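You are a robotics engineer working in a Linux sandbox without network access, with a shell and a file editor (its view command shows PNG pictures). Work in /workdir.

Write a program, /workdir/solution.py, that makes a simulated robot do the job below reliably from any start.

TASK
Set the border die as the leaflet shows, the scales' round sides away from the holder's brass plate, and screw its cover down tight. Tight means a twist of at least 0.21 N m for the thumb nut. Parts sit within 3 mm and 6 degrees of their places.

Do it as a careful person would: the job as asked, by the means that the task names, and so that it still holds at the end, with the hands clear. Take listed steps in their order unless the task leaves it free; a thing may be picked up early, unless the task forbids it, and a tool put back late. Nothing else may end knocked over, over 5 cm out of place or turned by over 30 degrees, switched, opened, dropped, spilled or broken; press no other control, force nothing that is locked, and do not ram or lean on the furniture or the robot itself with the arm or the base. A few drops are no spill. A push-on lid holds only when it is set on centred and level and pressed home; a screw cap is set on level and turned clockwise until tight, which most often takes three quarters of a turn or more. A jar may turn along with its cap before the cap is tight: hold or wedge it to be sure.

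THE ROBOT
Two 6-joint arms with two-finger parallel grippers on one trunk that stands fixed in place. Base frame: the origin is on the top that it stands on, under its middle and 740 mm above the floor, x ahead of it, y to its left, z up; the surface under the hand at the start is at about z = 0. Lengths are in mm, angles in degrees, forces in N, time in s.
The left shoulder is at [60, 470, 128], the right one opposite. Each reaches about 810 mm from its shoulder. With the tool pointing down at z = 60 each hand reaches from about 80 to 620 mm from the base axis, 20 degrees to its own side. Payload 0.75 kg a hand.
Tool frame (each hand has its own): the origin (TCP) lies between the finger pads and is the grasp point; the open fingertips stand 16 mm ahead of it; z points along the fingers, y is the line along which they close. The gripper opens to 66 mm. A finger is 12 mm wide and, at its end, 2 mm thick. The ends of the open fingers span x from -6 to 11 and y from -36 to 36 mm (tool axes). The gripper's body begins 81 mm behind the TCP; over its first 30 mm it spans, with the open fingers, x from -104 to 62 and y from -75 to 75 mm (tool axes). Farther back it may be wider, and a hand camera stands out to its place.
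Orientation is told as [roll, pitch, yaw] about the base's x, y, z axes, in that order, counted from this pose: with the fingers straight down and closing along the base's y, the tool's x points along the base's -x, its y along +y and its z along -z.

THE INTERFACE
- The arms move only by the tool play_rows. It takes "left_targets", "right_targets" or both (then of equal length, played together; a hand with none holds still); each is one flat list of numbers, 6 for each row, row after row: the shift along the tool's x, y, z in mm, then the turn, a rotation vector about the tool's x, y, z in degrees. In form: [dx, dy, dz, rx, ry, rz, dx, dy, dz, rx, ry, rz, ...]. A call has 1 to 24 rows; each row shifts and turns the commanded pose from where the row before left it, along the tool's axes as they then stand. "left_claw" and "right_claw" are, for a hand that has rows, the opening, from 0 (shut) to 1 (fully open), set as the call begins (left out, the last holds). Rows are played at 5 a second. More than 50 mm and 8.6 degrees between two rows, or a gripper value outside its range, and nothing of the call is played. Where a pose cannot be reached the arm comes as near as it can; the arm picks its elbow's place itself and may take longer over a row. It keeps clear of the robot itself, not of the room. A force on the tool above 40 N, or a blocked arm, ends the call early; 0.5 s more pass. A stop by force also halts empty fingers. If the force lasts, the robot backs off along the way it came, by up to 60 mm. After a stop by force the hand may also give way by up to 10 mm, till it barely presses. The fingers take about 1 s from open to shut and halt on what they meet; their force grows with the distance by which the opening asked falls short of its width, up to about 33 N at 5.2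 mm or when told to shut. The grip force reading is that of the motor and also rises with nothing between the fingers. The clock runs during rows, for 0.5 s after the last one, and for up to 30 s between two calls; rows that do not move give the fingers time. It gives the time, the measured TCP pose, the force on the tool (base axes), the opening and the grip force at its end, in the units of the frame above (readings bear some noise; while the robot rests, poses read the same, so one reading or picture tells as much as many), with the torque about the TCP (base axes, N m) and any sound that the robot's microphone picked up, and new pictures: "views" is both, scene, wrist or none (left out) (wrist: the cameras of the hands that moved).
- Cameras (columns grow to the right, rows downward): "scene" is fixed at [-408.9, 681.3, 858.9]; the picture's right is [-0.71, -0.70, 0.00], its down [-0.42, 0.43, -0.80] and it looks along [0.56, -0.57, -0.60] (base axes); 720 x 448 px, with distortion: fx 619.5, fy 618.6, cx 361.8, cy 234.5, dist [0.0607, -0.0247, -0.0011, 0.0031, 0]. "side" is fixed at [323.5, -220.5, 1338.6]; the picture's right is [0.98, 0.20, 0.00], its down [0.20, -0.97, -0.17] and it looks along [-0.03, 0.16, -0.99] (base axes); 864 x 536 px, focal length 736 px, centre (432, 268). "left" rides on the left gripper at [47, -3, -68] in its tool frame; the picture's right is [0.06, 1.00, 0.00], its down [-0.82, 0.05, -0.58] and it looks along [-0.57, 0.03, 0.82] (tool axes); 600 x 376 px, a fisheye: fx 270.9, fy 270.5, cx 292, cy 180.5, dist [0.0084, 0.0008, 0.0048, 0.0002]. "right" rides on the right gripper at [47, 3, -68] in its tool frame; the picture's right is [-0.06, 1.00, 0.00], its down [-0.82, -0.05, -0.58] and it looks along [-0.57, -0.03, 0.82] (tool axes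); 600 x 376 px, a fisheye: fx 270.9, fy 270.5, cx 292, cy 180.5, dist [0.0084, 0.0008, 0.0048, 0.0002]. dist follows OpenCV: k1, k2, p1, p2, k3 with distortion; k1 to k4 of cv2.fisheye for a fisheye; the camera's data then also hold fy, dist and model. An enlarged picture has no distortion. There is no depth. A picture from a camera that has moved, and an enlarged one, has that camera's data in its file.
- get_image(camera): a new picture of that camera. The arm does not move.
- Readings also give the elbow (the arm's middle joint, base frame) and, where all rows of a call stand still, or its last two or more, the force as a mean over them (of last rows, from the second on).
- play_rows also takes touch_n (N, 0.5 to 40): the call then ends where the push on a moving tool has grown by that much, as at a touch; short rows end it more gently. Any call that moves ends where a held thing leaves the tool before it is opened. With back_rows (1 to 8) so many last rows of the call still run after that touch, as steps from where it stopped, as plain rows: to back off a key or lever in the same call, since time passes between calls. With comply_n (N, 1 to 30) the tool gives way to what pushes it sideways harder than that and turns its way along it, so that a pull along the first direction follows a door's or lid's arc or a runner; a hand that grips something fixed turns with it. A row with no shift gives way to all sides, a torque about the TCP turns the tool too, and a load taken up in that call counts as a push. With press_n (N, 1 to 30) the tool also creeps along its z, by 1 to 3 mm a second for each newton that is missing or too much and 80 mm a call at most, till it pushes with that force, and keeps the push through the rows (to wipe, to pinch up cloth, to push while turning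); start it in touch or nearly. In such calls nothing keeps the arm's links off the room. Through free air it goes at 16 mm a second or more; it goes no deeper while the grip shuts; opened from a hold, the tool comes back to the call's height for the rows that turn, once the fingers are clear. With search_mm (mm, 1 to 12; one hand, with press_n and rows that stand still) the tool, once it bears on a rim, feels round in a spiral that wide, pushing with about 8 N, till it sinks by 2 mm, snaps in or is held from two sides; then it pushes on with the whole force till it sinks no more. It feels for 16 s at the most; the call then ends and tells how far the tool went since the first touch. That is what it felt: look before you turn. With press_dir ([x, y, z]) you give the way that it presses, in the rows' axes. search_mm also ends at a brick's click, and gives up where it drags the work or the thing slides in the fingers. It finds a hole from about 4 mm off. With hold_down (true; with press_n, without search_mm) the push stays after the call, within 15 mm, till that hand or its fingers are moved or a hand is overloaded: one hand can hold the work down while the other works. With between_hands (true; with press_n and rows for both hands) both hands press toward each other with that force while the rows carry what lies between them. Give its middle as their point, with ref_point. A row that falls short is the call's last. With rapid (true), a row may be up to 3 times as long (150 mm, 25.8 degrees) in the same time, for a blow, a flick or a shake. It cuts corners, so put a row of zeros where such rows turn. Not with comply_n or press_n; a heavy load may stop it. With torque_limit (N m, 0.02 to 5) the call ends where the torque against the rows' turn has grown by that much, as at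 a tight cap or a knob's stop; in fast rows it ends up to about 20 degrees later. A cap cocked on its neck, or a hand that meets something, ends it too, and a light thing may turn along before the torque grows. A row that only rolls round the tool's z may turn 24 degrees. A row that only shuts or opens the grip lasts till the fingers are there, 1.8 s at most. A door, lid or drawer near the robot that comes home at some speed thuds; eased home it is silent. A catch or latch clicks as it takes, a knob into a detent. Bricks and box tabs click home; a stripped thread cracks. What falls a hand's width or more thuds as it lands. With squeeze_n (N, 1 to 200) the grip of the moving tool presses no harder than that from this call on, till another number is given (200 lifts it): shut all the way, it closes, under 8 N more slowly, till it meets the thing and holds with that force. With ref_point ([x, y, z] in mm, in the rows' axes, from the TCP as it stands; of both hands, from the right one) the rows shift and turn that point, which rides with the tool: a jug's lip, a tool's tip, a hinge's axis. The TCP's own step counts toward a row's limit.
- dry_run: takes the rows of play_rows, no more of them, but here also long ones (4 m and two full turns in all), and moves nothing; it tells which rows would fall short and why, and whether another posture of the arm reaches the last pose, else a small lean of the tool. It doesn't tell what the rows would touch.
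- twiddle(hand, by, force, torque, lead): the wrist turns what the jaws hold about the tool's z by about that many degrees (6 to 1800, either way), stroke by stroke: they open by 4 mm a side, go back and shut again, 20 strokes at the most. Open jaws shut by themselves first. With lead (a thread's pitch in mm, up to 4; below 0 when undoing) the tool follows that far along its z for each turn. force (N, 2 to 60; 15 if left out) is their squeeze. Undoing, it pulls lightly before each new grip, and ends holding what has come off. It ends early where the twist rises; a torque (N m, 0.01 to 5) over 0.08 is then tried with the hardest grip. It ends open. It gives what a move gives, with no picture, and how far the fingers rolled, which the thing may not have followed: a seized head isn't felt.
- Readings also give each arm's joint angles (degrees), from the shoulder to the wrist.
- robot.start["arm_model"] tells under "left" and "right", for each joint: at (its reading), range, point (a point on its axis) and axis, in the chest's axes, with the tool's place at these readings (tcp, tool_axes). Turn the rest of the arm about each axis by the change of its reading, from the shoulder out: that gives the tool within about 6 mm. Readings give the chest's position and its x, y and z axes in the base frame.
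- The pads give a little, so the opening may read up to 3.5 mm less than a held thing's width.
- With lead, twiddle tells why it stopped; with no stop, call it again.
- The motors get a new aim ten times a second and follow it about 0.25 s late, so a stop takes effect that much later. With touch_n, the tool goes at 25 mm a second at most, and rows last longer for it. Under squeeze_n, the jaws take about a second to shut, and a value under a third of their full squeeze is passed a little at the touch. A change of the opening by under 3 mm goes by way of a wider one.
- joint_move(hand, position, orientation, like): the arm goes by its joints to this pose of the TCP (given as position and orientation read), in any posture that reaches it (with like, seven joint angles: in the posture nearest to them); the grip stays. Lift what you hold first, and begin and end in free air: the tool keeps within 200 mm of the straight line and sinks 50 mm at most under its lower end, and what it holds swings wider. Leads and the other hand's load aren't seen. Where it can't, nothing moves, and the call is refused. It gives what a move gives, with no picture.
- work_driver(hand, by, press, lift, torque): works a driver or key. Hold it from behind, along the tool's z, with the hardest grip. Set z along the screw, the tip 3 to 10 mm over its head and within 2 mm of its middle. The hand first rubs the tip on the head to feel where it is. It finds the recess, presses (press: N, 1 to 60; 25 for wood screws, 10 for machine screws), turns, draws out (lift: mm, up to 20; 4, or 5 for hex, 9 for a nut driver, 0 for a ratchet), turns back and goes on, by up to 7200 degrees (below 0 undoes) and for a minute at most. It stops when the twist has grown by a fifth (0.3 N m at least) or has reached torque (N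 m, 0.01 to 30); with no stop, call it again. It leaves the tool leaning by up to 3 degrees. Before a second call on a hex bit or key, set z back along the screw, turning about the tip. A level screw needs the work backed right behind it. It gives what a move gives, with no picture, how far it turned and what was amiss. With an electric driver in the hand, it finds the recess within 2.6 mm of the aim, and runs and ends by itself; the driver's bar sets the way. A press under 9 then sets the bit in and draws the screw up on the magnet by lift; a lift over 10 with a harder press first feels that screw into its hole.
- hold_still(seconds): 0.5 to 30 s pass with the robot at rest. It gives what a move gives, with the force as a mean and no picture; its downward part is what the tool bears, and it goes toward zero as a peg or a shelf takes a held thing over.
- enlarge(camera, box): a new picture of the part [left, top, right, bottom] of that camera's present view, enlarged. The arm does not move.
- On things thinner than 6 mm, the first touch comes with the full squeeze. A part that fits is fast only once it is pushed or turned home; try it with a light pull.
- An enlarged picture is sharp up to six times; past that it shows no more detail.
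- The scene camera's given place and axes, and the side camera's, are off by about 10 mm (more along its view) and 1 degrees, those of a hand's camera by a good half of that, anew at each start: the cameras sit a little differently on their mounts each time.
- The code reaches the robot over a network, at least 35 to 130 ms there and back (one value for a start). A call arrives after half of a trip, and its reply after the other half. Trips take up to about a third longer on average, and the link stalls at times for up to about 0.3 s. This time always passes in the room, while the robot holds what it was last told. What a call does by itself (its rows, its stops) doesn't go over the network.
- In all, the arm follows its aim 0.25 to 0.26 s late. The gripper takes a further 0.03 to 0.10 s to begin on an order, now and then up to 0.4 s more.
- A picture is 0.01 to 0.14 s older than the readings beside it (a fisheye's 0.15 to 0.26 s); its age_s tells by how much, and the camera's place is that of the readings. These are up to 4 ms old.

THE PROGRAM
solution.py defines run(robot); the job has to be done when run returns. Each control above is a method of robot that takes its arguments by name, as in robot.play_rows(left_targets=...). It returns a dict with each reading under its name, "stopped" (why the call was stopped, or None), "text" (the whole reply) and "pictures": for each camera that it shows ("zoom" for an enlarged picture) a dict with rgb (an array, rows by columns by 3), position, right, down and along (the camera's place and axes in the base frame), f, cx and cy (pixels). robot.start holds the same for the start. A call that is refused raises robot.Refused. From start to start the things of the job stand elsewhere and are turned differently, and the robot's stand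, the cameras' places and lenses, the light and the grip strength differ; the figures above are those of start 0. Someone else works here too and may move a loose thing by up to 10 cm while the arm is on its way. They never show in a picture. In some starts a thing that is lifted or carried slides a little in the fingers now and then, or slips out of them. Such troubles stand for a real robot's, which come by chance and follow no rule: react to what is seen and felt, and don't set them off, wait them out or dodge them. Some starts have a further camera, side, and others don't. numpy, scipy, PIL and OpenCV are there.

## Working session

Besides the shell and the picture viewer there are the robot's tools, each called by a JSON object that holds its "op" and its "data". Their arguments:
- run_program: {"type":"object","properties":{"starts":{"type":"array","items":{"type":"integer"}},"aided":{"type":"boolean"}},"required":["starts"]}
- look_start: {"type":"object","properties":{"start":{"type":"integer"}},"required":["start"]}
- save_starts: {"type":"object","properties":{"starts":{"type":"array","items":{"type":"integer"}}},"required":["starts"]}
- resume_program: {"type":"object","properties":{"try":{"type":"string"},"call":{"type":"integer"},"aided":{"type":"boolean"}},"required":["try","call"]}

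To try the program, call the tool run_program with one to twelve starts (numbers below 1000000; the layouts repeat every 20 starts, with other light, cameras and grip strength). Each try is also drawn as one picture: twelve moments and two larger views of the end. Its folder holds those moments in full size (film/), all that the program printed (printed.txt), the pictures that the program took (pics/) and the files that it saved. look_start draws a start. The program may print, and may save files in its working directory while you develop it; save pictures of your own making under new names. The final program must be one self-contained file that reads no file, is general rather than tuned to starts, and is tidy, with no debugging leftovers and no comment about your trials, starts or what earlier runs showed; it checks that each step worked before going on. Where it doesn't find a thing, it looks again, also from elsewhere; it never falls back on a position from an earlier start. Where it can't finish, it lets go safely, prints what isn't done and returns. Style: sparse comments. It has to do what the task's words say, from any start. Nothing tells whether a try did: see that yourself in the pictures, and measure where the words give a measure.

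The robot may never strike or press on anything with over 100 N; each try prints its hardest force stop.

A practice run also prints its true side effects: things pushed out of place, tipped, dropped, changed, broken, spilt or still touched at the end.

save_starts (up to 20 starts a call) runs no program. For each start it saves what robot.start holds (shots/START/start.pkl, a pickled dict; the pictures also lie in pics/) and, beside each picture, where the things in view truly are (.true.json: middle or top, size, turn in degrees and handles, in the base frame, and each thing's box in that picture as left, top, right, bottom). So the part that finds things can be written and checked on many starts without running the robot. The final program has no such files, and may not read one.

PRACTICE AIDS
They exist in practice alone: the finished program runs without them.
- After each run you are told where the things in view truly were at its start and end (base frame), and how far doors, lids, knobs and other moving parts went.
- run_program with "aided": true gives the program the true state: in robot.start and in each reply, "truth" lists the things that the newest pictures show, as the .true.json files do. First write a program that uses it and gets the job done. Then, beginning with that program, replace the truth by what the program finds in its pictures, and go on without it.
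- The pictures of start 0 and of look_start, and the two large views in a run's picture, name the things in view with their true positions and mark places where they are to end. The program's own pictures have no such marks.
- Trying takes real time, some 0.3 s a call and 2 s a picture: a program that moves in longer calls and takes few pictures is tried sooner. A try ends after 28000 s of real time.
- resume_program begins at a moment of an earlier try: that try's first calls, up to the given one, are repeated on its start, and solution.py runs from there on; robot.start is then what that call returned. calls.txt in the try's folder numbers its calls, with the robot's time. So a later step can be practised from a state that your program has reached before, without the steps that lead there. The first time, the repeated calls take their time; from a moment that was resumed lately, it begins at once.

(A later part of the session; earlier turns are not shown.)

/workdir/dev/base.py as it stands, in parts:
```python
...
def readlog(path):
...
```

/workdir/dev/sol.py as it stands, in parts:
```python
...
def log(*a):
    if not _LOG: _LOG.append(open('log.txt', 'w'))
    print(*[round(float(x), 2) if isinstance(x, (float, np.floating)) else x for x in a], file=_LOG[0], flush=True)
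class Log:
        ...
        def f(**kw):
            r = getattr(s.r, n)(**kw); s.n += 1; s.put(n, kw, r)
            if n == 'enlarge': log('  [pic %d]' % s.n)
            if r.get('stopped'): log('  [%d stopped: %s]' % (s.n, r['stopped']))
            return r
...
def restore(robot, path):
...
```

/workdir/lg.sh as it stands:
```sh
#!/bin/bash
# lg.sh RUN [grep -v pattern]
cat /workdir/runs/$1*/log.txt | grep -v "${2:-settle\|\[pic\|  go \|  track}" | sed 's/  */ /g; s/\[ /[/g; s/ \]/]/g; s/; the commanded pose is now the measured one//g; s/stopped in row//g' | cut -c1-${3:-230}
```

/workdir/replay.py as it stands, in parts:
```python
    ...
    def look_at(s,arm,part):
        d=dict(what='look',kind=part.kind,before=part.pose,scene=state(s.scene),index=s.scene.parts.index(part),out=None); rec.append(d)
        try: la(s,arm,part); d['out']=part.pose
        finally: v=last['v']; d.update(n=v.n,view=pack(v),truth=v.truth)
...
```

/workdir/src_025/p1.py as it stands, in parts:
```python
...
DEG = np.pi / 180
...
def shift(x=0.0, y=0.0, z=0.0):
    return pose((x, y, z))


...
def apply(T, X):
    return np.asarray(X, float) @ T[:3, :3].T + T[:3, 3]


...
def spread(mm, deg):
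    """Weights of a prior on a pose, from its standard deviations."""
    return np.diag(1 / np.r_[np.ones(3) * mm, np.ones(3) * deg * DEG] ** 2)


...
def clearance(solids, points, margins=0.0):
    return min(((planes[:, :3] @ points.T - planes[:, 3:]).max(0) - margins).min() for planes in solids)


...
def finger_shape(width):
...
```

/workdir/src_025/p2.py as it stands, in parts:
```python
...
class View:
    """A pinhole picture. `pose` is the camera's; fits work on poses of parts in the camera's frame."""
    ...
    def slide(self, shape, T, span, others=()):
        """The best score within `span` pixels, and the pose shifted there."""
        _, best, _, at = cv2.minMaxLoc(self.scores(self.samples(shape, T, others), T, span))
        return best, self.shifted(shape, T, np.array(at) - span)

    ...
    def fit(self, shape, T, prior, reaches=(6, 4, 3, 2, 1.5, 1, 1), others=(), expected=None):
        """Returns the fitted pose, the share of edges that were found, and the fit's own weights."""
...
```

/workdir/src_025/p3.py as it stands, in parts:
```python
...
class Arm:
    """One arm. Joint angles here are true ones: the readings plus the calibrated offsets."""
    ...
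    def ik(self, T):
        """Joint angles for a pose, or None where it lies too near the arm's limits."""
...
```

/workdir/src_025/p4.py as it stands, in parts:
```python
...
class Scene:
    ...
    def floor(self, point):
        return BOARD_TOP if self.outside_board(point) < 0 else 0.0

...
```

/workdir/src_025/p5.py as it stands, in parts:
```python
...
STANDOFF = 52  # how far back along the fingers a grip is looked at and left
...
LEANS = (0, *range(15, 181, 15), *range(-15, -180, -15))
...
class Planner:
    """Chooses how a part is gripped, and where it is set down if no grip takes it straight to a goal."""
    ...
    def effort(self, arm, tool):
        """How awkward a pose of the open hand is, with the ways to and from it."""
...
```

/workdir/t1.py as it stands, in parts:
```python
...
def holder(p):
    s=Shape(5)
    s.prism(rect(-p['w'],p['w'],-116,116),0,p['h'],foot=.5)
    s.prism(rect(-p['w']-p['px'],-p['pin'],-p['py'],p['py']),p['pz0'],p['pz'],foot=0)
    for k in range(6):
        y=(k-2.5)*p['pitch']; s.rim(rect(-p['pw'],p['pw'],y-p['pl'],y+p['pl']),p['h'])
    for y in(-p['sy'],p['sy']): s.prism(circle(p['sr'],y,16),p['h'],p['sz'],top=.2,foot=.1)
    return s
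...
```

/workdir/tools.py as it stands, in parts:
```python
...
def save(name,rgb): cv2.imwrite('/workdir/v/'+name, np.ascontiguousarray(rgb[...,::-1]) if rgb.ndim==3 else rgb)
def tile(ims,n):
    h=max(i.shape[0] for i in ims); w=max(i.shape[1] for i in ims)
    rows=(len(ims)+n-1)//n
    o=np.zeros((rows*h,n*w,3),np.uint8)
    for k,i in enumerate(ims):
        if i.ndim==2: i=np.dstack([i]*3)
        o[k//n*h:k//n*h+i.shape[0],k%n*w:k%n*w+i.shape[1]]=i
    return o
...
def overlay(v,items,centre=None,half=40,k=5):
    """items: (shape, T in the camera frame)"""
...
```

```bash
cd /workdir; (for r in 53 54 61 62 63; do python3 replay.py src_025 025_start$r; done > /tmp/replay1.txt 2>&1 &) ; ./lg.sh 025_start53 'settle\|  track\|  go \|depth\|SITS' | awk '/found/ && !f {f=1} f' | grep -n "" | sed -n '1,14p'; ./lg.sh 025_start53 'xxx' | grep -n -B22 -A3 "TROUBLE" | grep -v "  track\| track" | head -150
```

```text
1:found cover 0.9 [404.94 27.17 24.83] 3.34 -0.44
2:found red 0.96 [424.17 -238.43 36.09] 0.0 127.23
3:found red 0.93 [189.02 30.85 23.46] 0.0 84.06
4:found blue 0.99 [355.36 -33.82 35.67] 0.0 13.72
5:found blue 0.89 [437.84 252.41 36.54] 0.0 70.71
6:found green 0.98 [177.78 -143.39 22.98] 0.0 81.1
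7:found yellow 0.92 [208.25 240.11 24.19] 0.0 61.95
8:found tumbler 0.83 [303.87 -417. 29.44] 0.0 -0.13
9:found tumbler 0.77 [225.94 -416.61 29.74] 0.0 0.1
10:found tumbler 0.67 [302.37 -329.95 30.85] 0.0 0.16
11:found tumbler 0.63 [226.03 -330.81 29.92] 0.0 0.11
12:found nut 0.85 [235.59 -62.29 24.73] 0.0 0.0
13:found nut 0.83 [341.55 211.96 24.51] 0.0 0.0
14:== checkpoint finding_the_parts 58 cpu 23.02
131-plan blue right 1.22 15 True [297.83 65.73 21.34] 0.0
132- settle [1.97 1.12 -2.64] [-0.12 -0. -0.35]
133- settle [0.25 -0.19 -6.38] [-0.21 0.3 -0.03]
134- settle [-0.42 -1.19 -1.36] [-0.25 0.07 0.03]
135- settle [0.64 -0.95 0.99] [-0.42 -0.03 0.19]
136- [pic 92]
137- held 0.78 17 [0.86 -0.15 -0.74 0.51 -1.9 1.17] [7.2 1.09 19.72]
138- grip 15.1 33.0
139- [pic 95]
140- held 0.78 17 [-0.96 0.11 1.77 0.04 0.1 0.1] [6.05 0.19 21.63]
141- go right [0] -2.0 [292.47 71.55 90.04]
142- [pic 97]
143- [pic 98]
144- held 0.76 17 [-0.2 0.03 0.39 -0.43 0.33 0.01] [5.91 0.3 21.99]
146- holder [0.06 0.76 0.65 -0.06 -0.08 0.07]
147- settle [1.45 -0.01 5.32] [0.21 0.01 -0.23]
148- settle [0.16 -0.44 0.54] [-0.18 -0.21 0.08]
149- depth [-2.35 -2.38 -3.49 0. -0.11 0.02] [2.8, 8.1, 0.5]
150- depth [1.56 0.4 0.91 -0.15 -0.09 -0.28] [-2.8, -9.5, -1.6]
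151- depth [4.49 0.73 5.17 -0.7 -1. 0.01] [-2.3, -4.7, 0.3]
152- depth [5. 1.24 14.41 -5.7 4. 0.09] [-2.3, -4.7, 0.3]
153:TROUBLE a pose is out of reach
154- go right [0] -2.29 [235.06 29.92 85.62]
155- [pic 106]
156- held 0.79 17 [-0.04 -0.07 0.16 0.47 0.27 -0.2] [5.93 0.13 22.13]
--
420- settle [0.24 -0.68 -0.41] [-0.13 0.07 0.08]
421- settle [0.87 -0.23 -0.96] [-0.03 -0.14 -0.12]
422- settle [0.85 -0.04 -0.84] [-0.03 -0.04 -0.12]
423- depth [-0.27 1.53 -6.93 -0.22 -0.16 0.01] [-4.1, 6.3, -4.8]
424- depth [-0.31 0.03 1.95 -0.29 0.01 0.28] [-0.6, 2.0, -3.4]
425- [pic 298]
427- holder [-0.21 0.43 0.59 -0.09 0.25 -0.05]
428-SITS cover 0.87 [0.28 -0.1 0.89 -0.98 0.21 0.19] 0.58
429-== checkpoint setting_the_cover 298 cpu 59.24
430-plan nut left 1.3 0 True [298.15 125.41 60.34] 0.0
431- go left [0] -2.0 [341.33 212.59 94.24]
432- [pic 300]
433- look nut 0.73 [-0.26 -1.06 0.91] 0.0 0.0
434-plan nut left 0.1 0 True [298.15 125.41 60.34] 0.0
435- settle [0.11 0.14 5.56] [-0.62 -0.47 0.]
436- settle [0.99 0.88 3.2] [-0.25 -0.5 0.03]
437- settle [-0.01 0.62 0.7] [0.07 0.16 0.13]
438- settle [0.39 -0.37 0.62] [-0.03 -0.01 -0.25]
439- [pic 305]
440- held -0.0 17 [1.39 -6.27 0.65 -2.18 -0.49 0.02] [1.48 -5.46 19.07]
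441- grip 0.0 24.8
442:TROUBLE the nut part was not gripped squarely
443- go left [0] -15.24 [416.77 123.39 223.83]
444- [pic 310]
445- go left [0] -91.17 [260.59 102.14 222.08]
--
456- go right [0] -107.76 [256.55 -219.36 215.81]
457- [pic 323]
458- go right [0] -65.53 [446.55 -219.36 215.81]
459- [pic 325]
461- holder [-0.13 0.36 0.24 -0.05 0.38 0.04]
462-found tumbler 0.86 [305.43 -416.27 30.61] 0.0 -0.04
463-found tumbler 0.67 [223.73 -414.26 28.65] 0.0 0.37
464-found nut 0.86 [235.04 -62.21 25.25] 0.0 0.0
465-found nut 0.79 [351.16 133.26 31.67] 67.22 5.56
466-plan nut left 15.15 45 False [370. 90. 12.] 0.0
467- go right [0] -64.41 [290. -420. 270.]
468- go left [0] -2.0 [354.6 106.19 94.51]
469- [pic 328]
470- look nut 0.51 [0.53 -3.87 -6.1] 67.97 7.38
471-plan nut left 18.16 45 False [370. 90. 12.] 0.0
472- go left [2] -2.0 [356.83 96.16 85.71]
473- [pic 331]
474- look nut 0.77 [-0.39 -0.37 1.16] 68.95 8.1
475-plan nut left 16.41 45 False [370. 90. 12.] 0.0
476- settle [-1.58 0.97 -2.66] [0.39 0.06 -0.17]
477- [333 stopped:  4 (left hand): the force on the tool changed by as much as was asked; the commanded pose now lies on the row's line, as far along as the tool got]
478:TROUBLE the fingers met something on the way to a part
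479- go left [0] -2.0 [416.76 123.74 223.83]
480- [pic 338]
481- go left [0] -88.39 [260.59 102.5 222.08]
--
498-found tumbler 0.84 [306.61 -416.71 30.47] 0.0 -0.38
499-found tumbler 0.71 [223.7 -414.73 28.61] 0.0 0.19
500-found nut 0.87 [234.93 -62.68 25.46] 0.0 0.0
501-found nut 0.71 [351. 132.89 31.9] 67.27 4.81
502-plan nut left 15.31 45 False [370. 90. 12.] 0.0
503- go right [0] -66.65 [290. -420. 270.]
504- go left [0] -2.0 [354.09 105.72 94.71]
505- [pic 356]
506- look nut 0.61 [2.77 -19.42 -6.51] 0.0 0.0
507-plan nut left 1.3 0 True [297.46 125.47 60.64] 0.0
508- go left [2] -4.26 [353.77 113.47 95.23]
509- [pic 358]
510- look nut 0.7 [-3.02 15.69 1.05] 69.13 9.07
511-plan nut left 18.37 45 False [370. 90. 12.] 0.0
512- go left [1] -0.54 [356.17 100.29 88.32]
513- [pic 360]
514- look nut 0.53 [0.01 0.24 -0.79] 68.65 11.78
515-plan nut left 13.9 45 False [370. 90. 12.] 0.0
516- settle [0.32 -1.64 -7.71] [0.23 0.43 -0.14]
517- settle [-0.23 1.39 -2.7] [0.51 0.15 0.06]
518- settle [-0.62 0.15 -2.22] [0.08 0.22 0.06]
519- [364 stopped:  3 (left hand): the force on the tool changed by as much as was asked; the commanded pose now lies on the row's line, as far along as the tool got]
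520:TROUBLE the fingers met something on the way to a part
521- go left [0] -6.08 [416.76 123.45 223.83]
522- [pic 369]
523- go left [0] -93.02 [260.59 102.21 222.08]
--
533- [pic 380]
534- go right [0] -106.59 [256.55 -219.3 215.81]
535- [pic 382]
536- go right [0] -65.52 [446.55 -219.3 215.81]
537- [pic 384]
539- holder [0.01 -0.06 0.15 -0.09 0.56 0.02]
540-found tumbler 0.82 [303.8 -416.65 29.37] 0.0 -0.08
541-found tumbler 0.69 [225.26 -330.69 30.3] 0.0 -0.12
542-found tumbler 0.66 [223.58 -414.14 28.65] 0.0 0.21
543-found tumbler 0.58 [302.04 -329.63 30.69] 0.0 -0.06
544-found nut 0.86 [234.6 -62.72 25.75] 0.0 0.0
545-found nut 0.76 [352.65 129.68 27.25] 68.53 1.91
546-plan nut left 21.63 45 False [370. 90. 12.] 0.0
547- go right [0] -68.24 [290. -420. 270.]
548- go left [0] -1.82 [354.43 101.02 89.45]
549- [pic 387]
550- look nut 0.57 [0.1 -0.55 -2.42] 68.12 3.25
551-plan nut left 26.56 45 False [370. 90. 12.] 0.0
552- settle [1.2 1.59 -4.48] [0.57 0.48 0.12]
553- settle [0.37 0.81 -2.99] [0.3 0.1 -0.13]
554- [390 stopped:  4 (left hand): the force on the tool changed by as much as was asked; the commanded pose now lies on the row's line, as far along as the tool got]
555:TROUBLE the fingers met something on the way to a part
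556- go left [0] -2.0 [416.77 123.39 223.83]
557- [pic 395]
558- go left [0] -90.89 [260.59 102.14 222.08]
```

```bash
cd /workdir; cat pics.py; python3 pics.py 3 0.55 025_start53:300,305,310,328,331,360,387,395; ./lg.sh 025_start53 'xxx' | sed -n '575,640p' | grep -v "track\|go "
```

```text
import sys; from tools import *
# pics.py cols scale run:i,j run:k ...
ims=[]
for a in sys.argv[3:]:
    run,w=a.split(':'); want=[int(x) for x in w.split(',')]
    for i,(nm,kw,r) in enumerate(readlog(glob.glob('runs/'+run+'*')[0])):
        if i in want:
            for c,p in r.get('pictures',{}).items():
                if c=='zoom': ims.append(lab(cv2.resize(p['rgb'],None,fx=float(sys.argv[2]),fy=float(sys.argv[2]),interpolation=cv2.INTER_AREA),run[-2:]+':%d'%i))
save('s.png',tile(ims,int(sys.argv[1])))
found tumbler 0.86 [305.2 -416.71 30.32] 0.0 -0.18
found tumbler 0.7 [223.52 -414.45 28.48] 0.0 0.48
found tumbler 0.58 [227.71 -330.57 30.71] 0.0 -0.25
found nut 0.86 [235.17 -62.39 25.25] 0.0 0.0
found nut 0.77 [351.02 129.86 24.76] 69.53 9.91
plan nut left 22.12 45 False [370. 90. 12.] 0.0
 [pic 413]
 look nut 0.78 [0.51 -0.84 1.89] 69.09 8.35
plan nut left 20.54 45 False [370. 90. 12.] 0.0
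 settle [-0.17 0.74 -5.57] [0.3 0.32 -0.2]
 settle [-0.23 0.43 -2.84] [0.23 0.24 0.24]
 settle [-1.05 -0.29 0.08] [0.27 -0.04 -0.04]
 [pic 417]
 held 0.66 17 [0.71 -0.25 -0.75 -0.2 -0.42 0.03] [8.17 0.82 15.92]
 grip 28.6 32.9
 [pic 420]
 held 0.61 17 [0.15 -0.1 0.07 -0.4 -0.27 0.43] [7.83 -0.05 16.47]
 [pic 423]
 held 0.73 17 [0.18 0.01 -0.18 0.04 -0.27 0.01] [7.98 -0.04 16.32]
 settle [2.33 0.51 2.16] [-0.05 -0.52 0.06]
 settle [0.87 -0.06 2.18] [-0.27 -0.08 -0.31]
 settle [1.78 -0.88 0.85] [0.03 -0.37 0.33]
 down [1.88 -0.23 1.18 -0.23 -0.26 0.02]
plan nut left 1.3 0 True [298.02 125.6 60.72] 0.0
 [pic 432]
 look nut 0.8 [-0.28 -1.29 -0.55] 0.0 0.0
plan nut left 0.1 0 True [298.02 125.6 60.72] 0.0
 settle [-1.66 0.34 0.34] [-0.13 0.11 0.05]
 settle [-0.87 0.88 -0.06] [0.15 0.05 0.15]
 settle [0.26 -0.5 0.78] [-0.11 -0.1 0.14]
 [pic 436]
 held 0.7 17 [0.22 -0.03 -0.7 0.26 0.78 -0.4] [0.31 0.56 17.95]
 grip 28.6 33.3
 [pic 439]
 held 0.71 17 [-0.1 -0.06 0.08 -0.29 0.96 0.02] [-0.59 -0.1 18.06]
 [pic 441]
 [pic 442]
 held 0.77 17 [-0.16 0.03 0.31 0.04 -0.19 -0.02] [-0.77 -0.08 18.36]
 holder [-0.36 -0.16 0.09 -0.06 0.18 -0.11]
 settle [2.52 0.03 13.38] [-0.5 -0.56 0.15]
 settle [0.37 -1.35 1.34] [-0.28 -0.09 -0.03]
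 settle [0.49 0.04 0.18] [0.02 -0.19 -0.03]
 depth [-0.02 -0.17 -10.16 -0.2 0.06 -0.07] [-1.2, 2.0, -3.2]
 depth [-0.12 -0.58 0.24 -0.2 0.06 -0.08] [-2.1, 3.5, -0.8]
 [pic 450]
 holder [-0.24 -0.27 -0.21 -0.17 0.15 -0.03]
SITS nut 0.92 [0.2 -0.05 -0.23 0.32 0.16 -0.02] 0.99
 [pic 451]
 holder [-0.02 0. -0.05 -0.15 0.14 -0.02]
 settle [-1.39 0.57 2.08] [-0.21 -0.02 -0.01]
 settle [-0.09 -0.79 0.13] [-0.11 -0.07 -0.]
 stroke 47.46 [0.72 -0.57 -0.78] [0.16, -0.09, 0.07] 28.8
 settle [0.99 -0.08 -0.31] [0.11 -0.1 0.]
 stroke 46.31 [0.42 -0.18 -1.58] [0.1, -0.11, 0.06] 28.6
 settle [0.37 0.91 -1.24] [0.31 -0.03 0.]
 stroke 45.17 [-0.02 0.22 -2.23] [0.02, -0.17, 0.09] 28.6
 settle [-0.11 0.31 -1.71] [0.18 0.03 0.]
 stroke 44.03 [0.32 -0.27 -2.8] [0.13, -0.09, 0.11] 28.8
```

View /workdir/v/s.png

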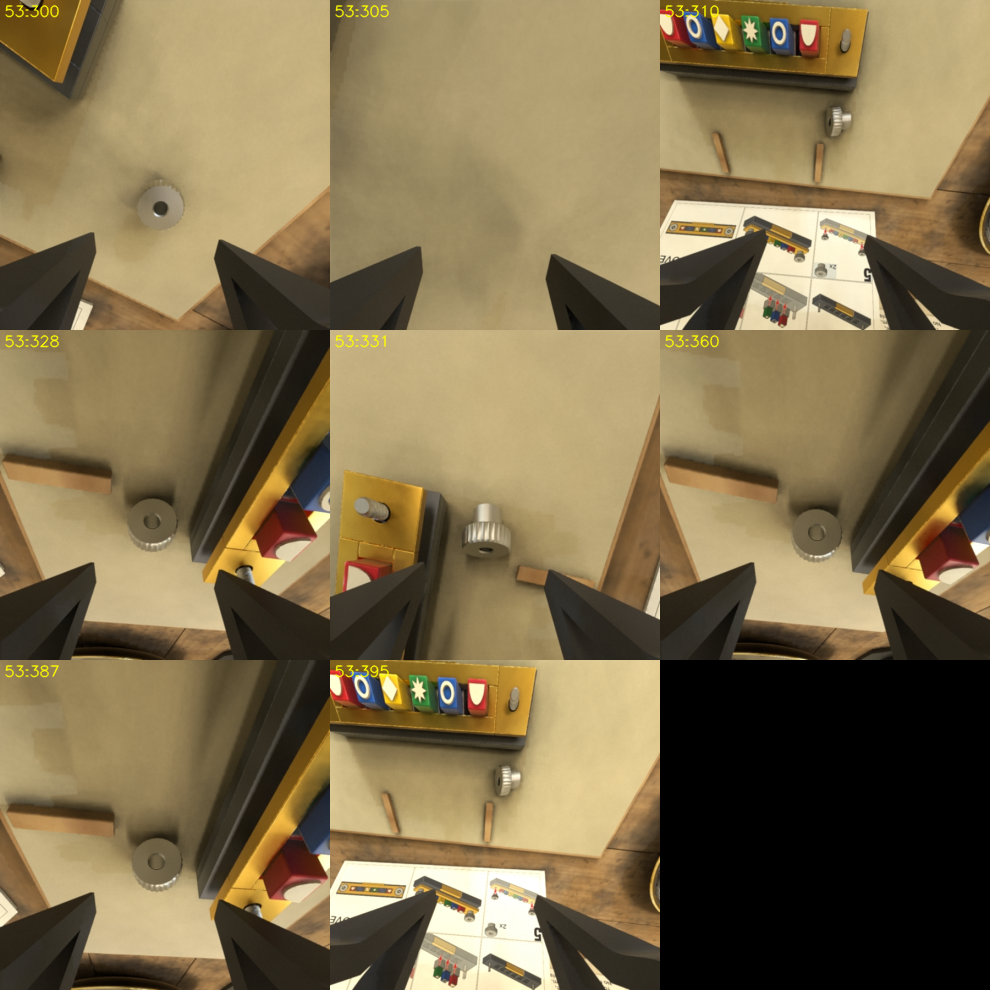

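```bash
cd /workdir; cat calls.py tools.py | head -80; python3 calls.py 025_start53 331 334; python3 calls.py 025_start53 361 365; python3 calls.py 025_start53 388 391; cat /tmp/replay1.txt
```

```text
import sys; from tools import *
run=glob.glob('runs/'+sys.argv[1]+'*')[0]; a,b=int(sys.argv[2]),int(sys.argv[3]); only=sys.argv[4] if len(sys.argv)>4 else None
last=0
for i,(nm,kw,r) in enumerate(readlog(run)):
    t=r.get('t',last)
    if a<=i<=b and (only is None or only in kw or only==nm):
        h='right' if 'right_targets' in kw or kw.get('hand')=='right' or kw.get('camera')=='right' else 'left'
        extra=[l for l in r.get('text','').split('\n') if not l.startswith(('left_','right_','chest','t:','truth','left joints','right joints'))]
        print(i,nm,round(t-last,1),{k:v for k,v in kw.items() if 'targets' not in k and k not in('position','orientation','like','press_dir','hand','camera')},r.get(h+'_position'),r.get(h+'_orientation'),r.get(h+'_force'),r.get(h+'_width'),' '.join(extra)[:230] if nm!='enlarge' else '')
    last=t
import pickle, json, glob, numpy as np, cv2
def load(s): return pickle.load(open(f'/workdir/shots/{s}/start.pkl','rb'))
def truth(s):
    out=[]
    for f in sorted(glob.glob(f'/workdir/shots/{s}/pics/*.true.json')):
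        for t in json.load(open(f))['things']:
            if not any(o['name']==t['name'] and o['centre']==t['centre'] for o in out): out.append(t)
    return out
def save(name,rgb): cv2.imwrite('/workdir/v/'+name, np.ascontiguousarray(rgb[...,::-1]) if rgb.ndim==3 else rgb)
def tile(ims,n):
    h=max(i.shape[0] for i in ims); w=max(i.shape[1] for i in ims)
    rows=(len(ims)+n-1)//n
    o=np.zeros((rows*h,n*w,3),np.uint8)
    for k,i in enumerate(ims):
        if i.ndim==2: i=np.dstack([i]*3)
        o[k//n*h:k//n*h+i.shape[0],k%n*w:k%n*w+i.shape[1]]=i
    return o
import sys; sys.path.insert(0,'/workdir/dev')
from base import readlog
def pics(run):
    return [(i,c,p) for i,(n,kw,r) in enumerate(readlog(run)) for c,p in r.get('pictures',{}).items()]
def lab(im,t):
    im=im.copy(); cv2.putText(im,str(t),(4,16),0,.5,(255,255,0),1,cv2.LINE_AA); return im
def overlay(v,items,centre=None,half=40,k=5):
    """items: (shape, T in the camera frame)"""
    im=v.rgb
    if centre is None: x0=y0=0; im=cv2.resize(im,None,fx=k,fy=k,interpolation=cv2.INTER_CUBIC)
    else:
        x0,y0=(np.array(centre)-half).astype(int); M=np.array([[1,0,-x0],[0,1,-y0]],float)
        im=cv2.resize(cv2.warpAffine(im,M,(2*half,2*half)),None,fx=k,fy=k,interpolation=cv2.INTER_CUBIC)
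    for S,T in items:
        t=v.samples(S,T); u=v.pixel(t[:,:3]@T[:3,:3].T+T[:3,3])
        for p in (u-[x0,y0]+.5)*k: cv2.circle(im,(int(p[0]),int(p[1])),1,(0,255,255),-1)
    return im
331 enlarge 0.0 {'box': [150, 0, 450, 188]} None None None None 
332 play_rows 7.6 {'left_claw': 0.6439393939393939} [355.8, 107.1, 67.1] [2.9, 27.1, -81.2] [-1.0, 4.5, -0.1] 42.6 
333 play_rows 1.3 {'touch_n': 8} [355.8, 111.3, 55.7] [2.8, 27.4, -81.4] [-2.7, 4.7, -1.8] 42.6 stopped in row 4 (left hand): the force on the tool changed by as much as was asked; the commanded pose now lies on the row's line, as far along as the tool got
334 play_rows 1.0 {'left_claw': 0.6454545454545455} [355.8, 111.1, 55.9] [2.8, 27.4, -81.5] [-1.7, 3.7, -1.6] 42.6 
361 play_rows 6.5 {'left_claw': 0.6439393939393939} [357.6, 111.0, 63.2] [-2.6, -26.6, 102.3] [5.0, -8.9, -0.1] 42.6 
362 play_rows 1.8 {} [357.1, 114.0, 68.3] [-3.0, -26.8, 102.7] [1.4, -3.1, -1.9] 42.6 
363 play_rows 1.7 {} [356.7, 112.8, 68.7] [-2.8, -26.4, 102.6] [-0.3, -0.9, -0.2] 42.6 
364 play_rows 1.2 {'touch_n': 8} [356.3, 113.4, 68.2] [-2.8, -26.3, 102.5] [-4.6, 6.7, -0.3] 42.6 stopped in row 3 (left hand): the force on the tool changed by as much as was asked; the commanded pose now lies on the row's line, as far along as the tool got
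365 play_rows 0.9 {'left_claw': 0.6454545454545455} [356.4, 113.3, 68.2] [-2.8, -26.3, 102.5] [-3.9, 6.3, -1.1] 42.6 
388 play_rows 9.5 {'left_claw': 0.6439393939393939} [357.7, 113.6, 66.3] [-2.1, -26.7, 93.8] [-1.7, 2.5, -2.3] 42.6 
389 play_rows 1.8 {} [356.9, 112.8, 67.8] [-2.5, -26.4, 93.7] [0.2, -1.0, -1.4] 42.6 
390 play_rows 1.3 {'touch_n': 8} [356.1, 117.5, 61.7] [-2.2, -26.6, 93.6] [-4.3, 6.7, -0.4] 42.6 stopped in row 4 (left hand): the force on the tool changed by as much as was asked; the commanded pose now lies on the row's line, as far along as the tool got
391 play_rows 1.0 {'left_claw': 0.6454545454545455} [356.1, 117.4, 61.8] [-2.2, -26.6, 93.6] [-4.3, 5.4, -0.6] 42.6 
replay ended AssertionError((66, 'enlarge'))
runs/025_start53 66 723 4
```

```bash
cd /workdir; pkill -f replay.py; sleep 1; pkill -f replay.py; sleep 1; pkill -f replay.py; sleep 1;pkill -f replay.py; sed -i "s/try: la(s,arm,part); d\['out'\]=part.pose/try: o=la(s,arm,part); d['out']=part.pose; return o/" replay.py; (for r in 54 62 53 61 63; do python3 replay.py src_025 025_start$r; done > /tmp/replay1.txt 2>&1 &) ; ./lg.sh 025_start62 'xxx' | grep -n -B16 -A2 "TROUBLE" | grep -v " track" | head -60;  ./lg.sh 025_start63 'xxx' | sed -n 9,75p
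```

```text
215- depth [1.54 -2.45 -3.3 0.01 -0.13 0.17] [-0.5, -1.1, -1.0]
216- depth [-1.22 0.38 -1.94 -0.58 -0.81 -0.08] [4.5, 6.0, -1.2]
217- depth [-1.1 0.16 -1.68 -0.24 -0.45 -0.01] [-0.4, -3.0, -1.9]
218- depth [-1.03 -0.44 0.84 -0.02 0.01 0.03] [0.4, 1.1, 4.2]
219- [pic 157]
221- holder [-0.07 -0.17 0.11 -0.2 0.17 -0.11]
222-SITS green 0.96 [-0.04 -0.2 0.03 0.18 0.3 0.21] 0.84
223-== checkpoint die2 157 cpu 81.26
224-plan yellow right 2.56 15 True [294.14 -82.67 21.87] 0.0
225- go right [0] -5.76 [210.08 115.3 105.35]
226- [pic 159]
227- look yellow 1.01 [-0.97 -0.98 0.61] 0.0 67.79
228-plan yellow right 1.31 15 True [294.14 -82.67 21.87] 0.0
229- settle [-0.33 0.97 -1.73] [-0.09 0.09 0.01]
230- [161 stopped:  6 (right hand): the force on the tool changed by as much as was asked; the commanded pose now lies on the row's line, as far along as the tool got]
231:TROUBLE the fingers met something on the way to a part
232- go right [0] -21.78 [427.67 -136.05 221.56]
233- [pic 166]
--
274- [pic 191]
275- held 0.88 2 [-0.66 -0.14 0.2 -0.69 -0.11 -0.09] [-0.01 0.01 19.12]
276- go left [3] -1.57 [289.2 -81.86 87.46]
277- [pic 194]
278- [pic 195]
279- held 0.86 2 [0.4 -0.07 -0.89 0.12 -1.6 -0.05] [0.17 -0.07 18.16]
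281- holder [-0.18 -0.1 0.23 -0.12 0.07 -0.1]
282- settle [-2.57 1.11 1.21] [1.88 0.44 0.5]
283- settle [-2.66 -0.56 -5.58] [0.41 0.33 -0.09]
284- settle [-0.28 -1.02 -5.51] [0.01 0.33 0.09]
285- settle [-0.02 0.37 -5.23] [0.32 0.13 0.02]
286- depth [4.11 -4.05 0.47 -0.08 0.09 -0.05] [-3.8, 10.3, -2.5]
287- depth [-3.9 1.68 3.3 -0.17 0.51 0.1] [-1.4, 1.6, -1.2]
288- depth [-5.1 1.78 7.46 -0.48 1.29 -0.11] [-3.2, 5.0, 0.1]
289- depth [-5.8 2.48 16.55 -5.48 -3.71 -0.19] [-3.2, 5.0, 0.1]
290:TROUBLE a pose is out of reach
291- go left [3] -4.3 [162.45 -25.15 68.18]
292- [pic 206]
293- held 0.85 2 [-1.69 0.06 3.48 0.4 0.56 0.08] [-1.45 -0.06 21.66]
294- [207 stopped:  9 (left hand): the held thing left the tool]
295:TROUBLE a part slipped out of the fingers
296- go left [0] -17.56 [409.77 45.6 213.88]
297- [pic 212]
 [0.26 -0.24 -0.15 0.11 0.13 0.34]
 [-0.09 -0.87 -0.88 -0.02 -0.22 0.03]] [-0.03 0.48 0.54 -0.04 -0.01 -0.1] [0.26 0.49 0.35 0.1 0.21 0.2]
 go left [0] -177.18 [339.43 73.74 211.18]
 [pic 16]
mount left 0.63 [35.93 -0.36 -55.02]
 [pic 17]
 go left [0] -173.0 [347.15 25.94 211.62]
 [pic 19]
mount left 0.54 [40.07 -4.04 -61.38]
 [pic 20]
 go left [0] -171.1 [279.43 143.74 211.18]
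 [pic 22]
mount left 0.59 [32.79 0.54 -58.38]
 [pic 23]
 go left [0] -171.32 [419.43 183.74 211.18]
 [pic 25]
mount left 0.69 [35.05 -0.9 -55.4]
 [pic 26]
 go left [0] -106.39 [259.43 3.74 211.18]
 [pic 28]
mount left 0.55 [36.09 -0.76 -55.51]
 [pic 29]
 go left [0] -106.02 [339.43 263.74 211.18]
 [pic 31]
mount left 0.52 [39.45 -3.62 -60.14]
 [pic 32]
TROUBLE the holder was not found
 go left [0] -176.62 [339.43 73.74 211.18]
 [pic 34]
mount left 0.62 [35.5 0.03 -53.83]
 [pic 35]
 go left [0] -173.0 [347.15 25.94 211.62]
 [pic 37]
mount left 0.54 [39.53 -3.88 -60.78]
 [pic 38]
 go left [0] -171.1 [279.43 143.74 211.18]
 [pic 40]
mount left 0.59 [32.78 0.56 -58.42]
 [pic 41]
 go left [0] -171.86 [419.43 183.74 211.18]
 [pic 43]
mount left 0.69 [34.95 -0.76 -55.22]
 [pic 44]
 go left [0] -106.39 [259.43 3.74 211.18]
 [pic 46]
mount left 0.62 [35.86 -0.48 -54.99]
 [pic 47]
 go left [0] -106.13 [339.43 263.74 211.18]
 [pic 49]
mount left 0.72 [34.19 0.77 -51.75]
 [pic 50]
 search holder 0.27
TROUBLE the holder was not found
 go left [0] -174.95 [326.69 69.23 228.25]
 [pic 52]
mount left 0.73 [34.92 -0.65 -54.33]
 [pic 53]
 search holder 0.92
 go left [0] -76.15 [312.89 56.94 180.63]
 [pic 55]
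 track 0.9
 go left [0] -43.91 [332.02 32.36 132.67]
 [pic 57]
 track 0.9
 go left [0] -18.7 [295.09 89.46 132.42]
 [pic 59]
 track 0.89
```

```bash
cd /workdir; cat > t50.py <<'E'
from ev import *
L=readlog('runs/025_start63'); ims=[]
class R: start=L[0][2]
arm=Arm(R,'left'); print(arm.given_mount)
for i in (16,25,49,52):
    p=L[i][2]['pictures']['zoom']; v=View(p['rgb'],p['f'],(p['cx']-.5,p['cy']-.5),np.eye(4)); w=L[i-1][2].get('left_width',66); F=finger_shape(w); given=inv(arm.given_mount)
    tries = sorted(((*v.slide(F, shift(z=z) @ given, 70),z) for z in range(-30, 31, 2)), key=lambda s: -s[0])
    fits=[(v.fit(F,T,spread(8,.6),expected=given),s,z) for s,T,z in tries[:6]]
    print(i,w,[('%.2f %.2f'%(f[0][1],f[1]),f[2],inv(f[0][0])[:3,3].round(1).tolist()) for f in fits[:4]])
    T=max(fits,key=lambda f:f[0][1])[0][0]
    ims.append(overlay(v,[(F,T)],None,k=1))
save('s.png',tile(ims,2))
E
python3 t50.py; grep -h "^mount" runs/02[45]*/log.txt | awk '{print $3}' | sort | head -40 | tr '\n' ' '
```

```text
[[  0.06  -0.82  -0.57  46.93]
 [  1.     0.05   0.03  -3.74]
 [ -0.    -0.57   0.82 -68.82]
 [  0.     0.     0.     1.  ]]
16 66.0 [('0.99 0.50', -22, [34.2, 0.5, -51.6]), ('0.99 0.45', -20, [34.2, 0.5, -51.6]), ('0.99 0.37', -24, [34.2, 0.5, -51.6]), ('0.54 0.34', -16, [36.2, -0.5, -55.4])]
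25 66.0 [('0.99 0.54', -22, [34.2, 0.5, -51.6]), ('0.99 0.46', -20, [34.2, 0.5, -51.6]), ('0.53 0.39', -16, [36.0, -1.0, -56.2]), ('0.99 0.37', -24, [34.2, 0.5, -51.6])]
49 66.0 [('0.96 0.52', -20, [34.2, 0.4, -51.7]), ('0.96 0.51', -22, [34.2, 0.4, -51.7]), ('0.75 0.39', -24, [34.3, 1.4, -50.9]), ('0.49 0.38', -16, [36.5, -1.6, -57.6])]
52 66.0 [('0.99 0.50', -22, [34.2, 0.5, -51.6]), ('0.99 0.42', -20, [34.2, 0.5, -51.6]), ('0.99 0.36', -24, [34.2, 0.5, -51.6]), ('0.40 0.33', -28, [33.4, -0.5, -47.8])]
0.52 0.54 0.54 0.55 0.59 0.59 0.62 0.62 0.63 0.69 0.69 0.72 0.73 0.96 0.96 0.96 0.96 0.96 0.96 0.96 0.97 0.97 0.97 0.97 0.97 0.97 0.97 0.97 0.97 0.97 0.97 0.98 0.98 0.98 0.98 0.98 0.98 0.98 0.98 0.98 
```

View /workdir/v/s.png

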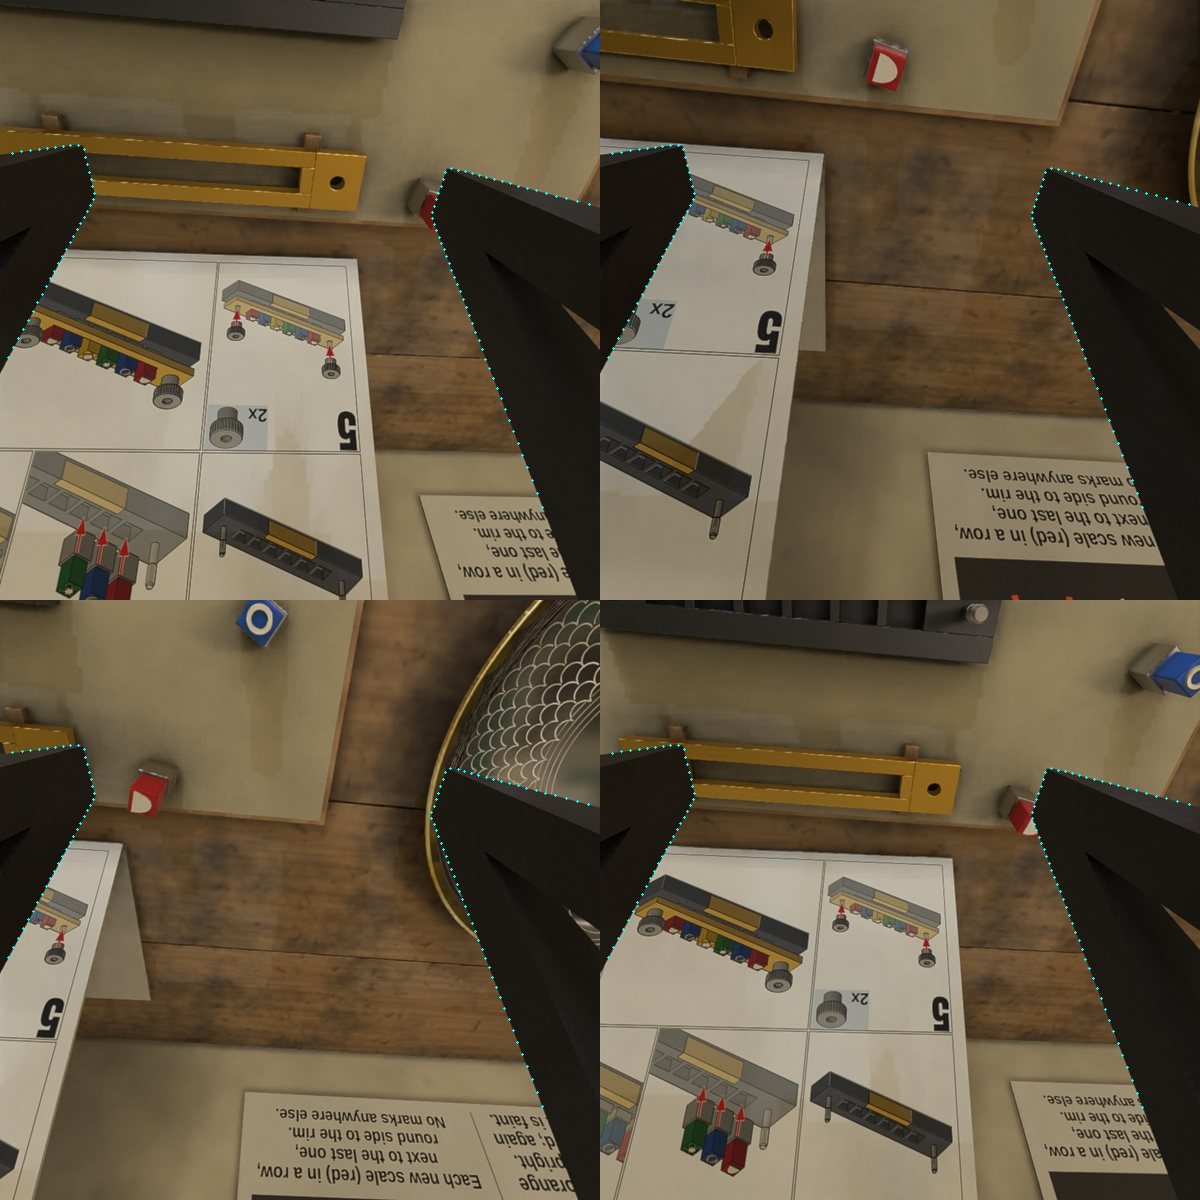

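```bash
cd /workdir; cat > t51.py <<'E'
import glob,re,numpy as np
np.set_printoptions(precision=1,suppress=True,linewidth=200)
rows=[]
for f in sorted(glob.glob('runs/%s/log.txt'%__import__('sys').argv[1])):
    L=open(f).read().split('\n'); i=0; plan=''
    while i<len(L):
        if L[i].startswith('plan'): plan=L[i]
        if L[i].startswith('  depth') and not ('cover' in plan or 'nut' in plan):
            j=i; D=[]
            while L[j].startswith('  depth'): D.append([float(x) for x in L[j].split('[')[1].split(']')[0].split()]); j+=1
            k=i-1; S=[]
            while L[k].startswith('   settle'): S.insert(0,float(L[k].split('[')[1].split(']')[0].split()[2])); k-=1
            ok=len(D)==4 and D[3][2]<2.5
            rows.append((ok,D[0][2],D[1][2],D[2][2],D[-1][2]))
            if not ok or D[0][2]>-1.5 or D[1][2]>-1: print(f.split('/')[1],' '.join(plan.split()[1:5]),ok,S,[d[2] for d in D])
            i=j
        i+=1
R=np.array(rows); print(len(R),R[:,0].sum()); print(np.percentile(R[R[:,0]>0,1:],[0,5,50,95,100],axis=0))
E
python3 t51.py '02[45]*'; cat /tmp/replay1.txt
```

```text
024_start41 yellow right 0.0 0 False [11.89, -3.56, -1.44] [-2.63, -2.63, 0.49, 10.2]
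024_start45 blue right 0.0 0 False [-3.67, -4.68, -4.05, 0.01] [-1.96, -2.57, 0.18, 9.84]
024_start45 blue right 0.0 0 False [5.45, -3.84, -2.21, -0.85] [-1.82, -3.96, 0.33, 9.97]
024_start47 red left 0.0 0 True [9.06, 1.38] [-3.76, -0.18, -2.78, -0.84]
025_start53 blue right 1.22 15 False [5.32, 0.54] [-3.49, 0.91, 5.17, 14.41]
025_start53 green right 0.68 0 False [-3.12, -6.89, -2.6, -2.69] [-2.51, -2.01, 5.02, 14.74]
025_start55 red left 0.0 0 True [7.29, 1.3] [-3.97, -0.6, -1.15, -0.7]
025_start62 yellow left 1.36 15 False [1.21, -5.58, -5.51, -5.23] [0.47, 3.3, 7.46, 16.55]
025_start62 blue right 0.0 0 False [-1.0, -0.28] [-3.13, -2.31, -2.7, 3.0, 3.0]
025_start63 green right 1.22 15 False [-0.83, -7.55, -5.04, -1.81] [-1.87, 2.64, 5.44, 14.51]
025_start63 green right 1.22 15 False [10.74, 2.99, 3.91, -4.28] [-4.29, 1.1, 5.06, 14.05]
025_start63 yellow right 0.0 0 False [6.64, -2.1, 0.2] [0.07, -1.14, 1.31, 11.02]
025_start63 red left 0.49 0 False [9.26, -3.26, -2.48, -1.16] [-1.71, 0.22, 6.51, 16.18]
025_start70 yellow right 0.0 0 True [13.52, 0.52, 2.31, 0.68] [2.2, -4.56, -3.15, 0.98]
139 128.0
[[-5.7 -6.5 -6.6 -1.6]
 [-4.9 -5.4 -5.1 -1. ]
 [-3.6 -3.6 -3.2  0.3]
 [-2.4 -1.9 -1.4  2.1]
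 [ 2.2 -0.2 -0.1  2.5]]
```

```bash
cd /workdir; ls runs/025_start54 | head -30; cat > t52.py <<'E'
from ev import *
class R: pass
job,_=restore(R(),'025_start54/ck_die4*')
sc=job.scene; part=[p for p in sc.parts if p.kind=='red' and p.place is None][0]
print(part.pose, sc.fixed[3])
goals=[sc.holder@shift(0,-65,10)]
P=Planner(sc,job.arms,part,goals)
bottom = min(apply(part.pose, part.shape.points), key=lambda p: p[2]); start = shift(z=np.clip(sc.floor(bottom) - bottom[2], 0, 6)) @ part.pose
arm=job.arms[0]
for i,g in enumerate(P.grips):
    tool=start@g.pose; lean=np.arccos(-tool[2,2])/DEG
    if lean<76:
        iks=[arm.ik(T) is not None for T in (shift(z=42) @ tool, tool, tool @ shift(z=-STANDOFF))]
        gaps=[min(clearance([s], apply(tool @ shift(z=-back), P.points), P.margins) + 0.05 * back for back in (0,14,30)) for s in sc.fixed]
        print(i//len(LEANS)*90,LEANS[i%len(LEANS)],round(lean),tool[:3,2],tool[:3,0],iks,np.array(gaps),P.effort(arm,tool))
E
python3 t52.py; python3 - <<'E'
import cv2
a=cv2.imread('/workdir/runs/025_start54/film.png'); print(a.shape)
E
grep -n "pic\|found red\|missing" runs/025_start54/log.txt | sed -n 1,40p | tr '\n' ' '
```

```text
calls.txt
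ck_die0_79.pkl
ck_die1_101.pkl
ck_die2_127.pkl
ck_die3_149.pkl
ck_die4_170.pkl
ck_finding_the_parts_58.pkl
film
film.png
log.pkl
log.txt
pics
printed.txt
rec.pkl
solution.py
survey.pkl
[[ -0.11   0.     0.99 463.44]
 [  0.99   0.01   0.11 263.75]
 [ -0.01   1.    -0.     8.04]
 [  0.     0.     0.     1.  ]] [[  -0.89    0.      0.45 -415.76]
 [   1.      0.      0.    722.  ]
 [   0.      1.      0.    245.86]
 [   0.     -1.      0.    185.86]
 [   0.      0.      1.    280.  ]]
90 15 75 [-0.96 -0.11 -0.25] [ 0.25  0.02 -0.97] [False, False, False] [-36.31 494.16  47.14 -51.65] inf
90 30 60 [-0.86 -0.1  -0.5 ] [ 0.49  0.05 -0.87] [False, False, False] [ -9.25 497.19  50.27 -53.16] inf
90 45 45 [-0.71 -0.09 -0.7 ] [ 0.7   0.07 -0.71] [False, False, False] [  2.49 490.6   49.95 -53.2 ] inf
90 60 30 [-0.5  -0.07 -0.86] [ 0.86  0.09 -0.5 ] [True, True, False] [  2.97 448.84  50.04 -53.58] inf
90 75 15 [-0.26 -0.04 -0.96] [ 0.96  0.11 -0.26] [True, True, True] [  3.86 410.23  42.04 -44.59] inf
90 90 1 [-0.   -0.01 -1.  ] [ 0.99  0.11 -0.  ] [True, True, True] [  5.12 375.68  33.87 -19.47] inf
90 105 15 [ 0.25  0.02 -0.97] [0.96 0.11 0.25] [True, True, True] [  4.1  332.62  25.6  -13.13] inf
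90 120 30 [ 0.49  0.05 -0.87] [0.86 0.1  0.5 ] [True, True, True] [  3.39 298.86  19.14  -8.92] inf
90 135 45 [ 0.7   0.07 -0.71] [0.71 0.09 0.7 ] [True, True, True] [ -1.72 269.53 -13.72  -8.19] inf
90 150 60 [ 0.86  0.09 -0.5 ] [0.5  0.07 0.86] [True, True, True] [-45.12 231.6  -36.66  -6.43] inf
90 165 75 [ 0.96  0.11 -0.26] [0.26 0.04 0.96] [True, True, True] [-58.46 211.37 -39.47  -6.99] inf
270 -15 75 [-0.96 -0.11 -0.25] [-0.25 -0.02  0.97] [False, False, False] [-57.22 493.96  46.94 -51.4 ] inf
270 -30 60 [-0.86 -0.1  -0.5 ] [-0.49 -0.05  0.87] [False, False, False] [-46.66 496.81  49.88 -52.57] inf
270 -45 45 [-0.71 -0.09 -0.7 ] [-0.7  -0.07  0.71] [False, False, False] [ -3.34 496.33  49.39 -53.53] inf
270 -60 30 [-0.5  -0.07 -0.86] [-0.86 -0.09  0.5 ] [True, True, False] [  3.37 484.72  49.36 -52.7 ] inf
270 -75 15 [-0.26 -0.04 -0.96] [-0.96 -0.11  0.26] [True, True, True] [  4.07 459.6   48.01 -53.26] inf
270 -90 1 [-0.   -0.01 -1.  ] [-0.99 -0.11  0.  ] [True, True, True] [  5.12 435.62  37.91 -30.13] inf
270 -105 15 [ 0.25  0.02 -0.97] [-0.96 -0.11 -0.25] [True, True, True] [  3.9  392.68  30.6  -15.43] inf
270 -120 30 [ 0.49  0.05 -0.87] [-0.86 -0.1  -0.5 ] [True, True, True] [  2.99 327.58  23.62 -11.13] inf
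270 -135 45 [ 0.7   0.07 -0.71] [-0.71 -0.09 -0.7 ] [True, True, True] [  2.5  273.64   6.72  -8.72] inf
270 -150 60 [ 0.86  0.09 -0.5 ] [-0.5  -0.07 -0.86] [True, True, True] [ -8.27 234.52 -20.27  -6.27] inf
270 -165 75 [ 0.96  0.11 -0.26] [-0.26 -0.04 -0.96] [True, True, True] [-34.37 212.9  -35.94  -6.25] inf
(1000, 1280, 3)
12:  [pic 16] 14:  [pic 17] 17:  [pic 19] 20:  [pic 21] 23:  [pic 23] 26:  [pic 25] 29:  [pic 27] 33:  [pic 30] 35:  [pic 31] 38:  [pic 33] 41:  [pic 35] 44:  [pic 37] 47:  [pic 39] 50:  [pic 41] 54:  [pic 43] 56:  [pic 45] 58:  [pic 47] 60:  [pic 49] 63:  [pic 52] 65:  [pic 54] 67:  [pic 56] 69:  [pic 58] 75:found red 1.01 [354.46  80.34  35.88] 0.0 146.86 76:found red 0.96 [486.43 266.4    7.93] 90.27 96.05 88:  [pic 60] 93:  [pic 63] 96:  [pic 66] 99:  [pic 69] 100:  [pic 70] 111:  [pic 79] 118:  [pic 81] 124:  [pic 85] 127:  [pic 88] 130:  [pic 91] 131:  [pic 92] 142:  [pic 101] 150:  [pic 104] 154:  [pic 107] 159:  [pic 110] 163:  [pic 112] 
```

```bash
cd /workdir; python3 pics.py 2 0.9 025_start54:52,58,56,54
```

```text
(no output)
```

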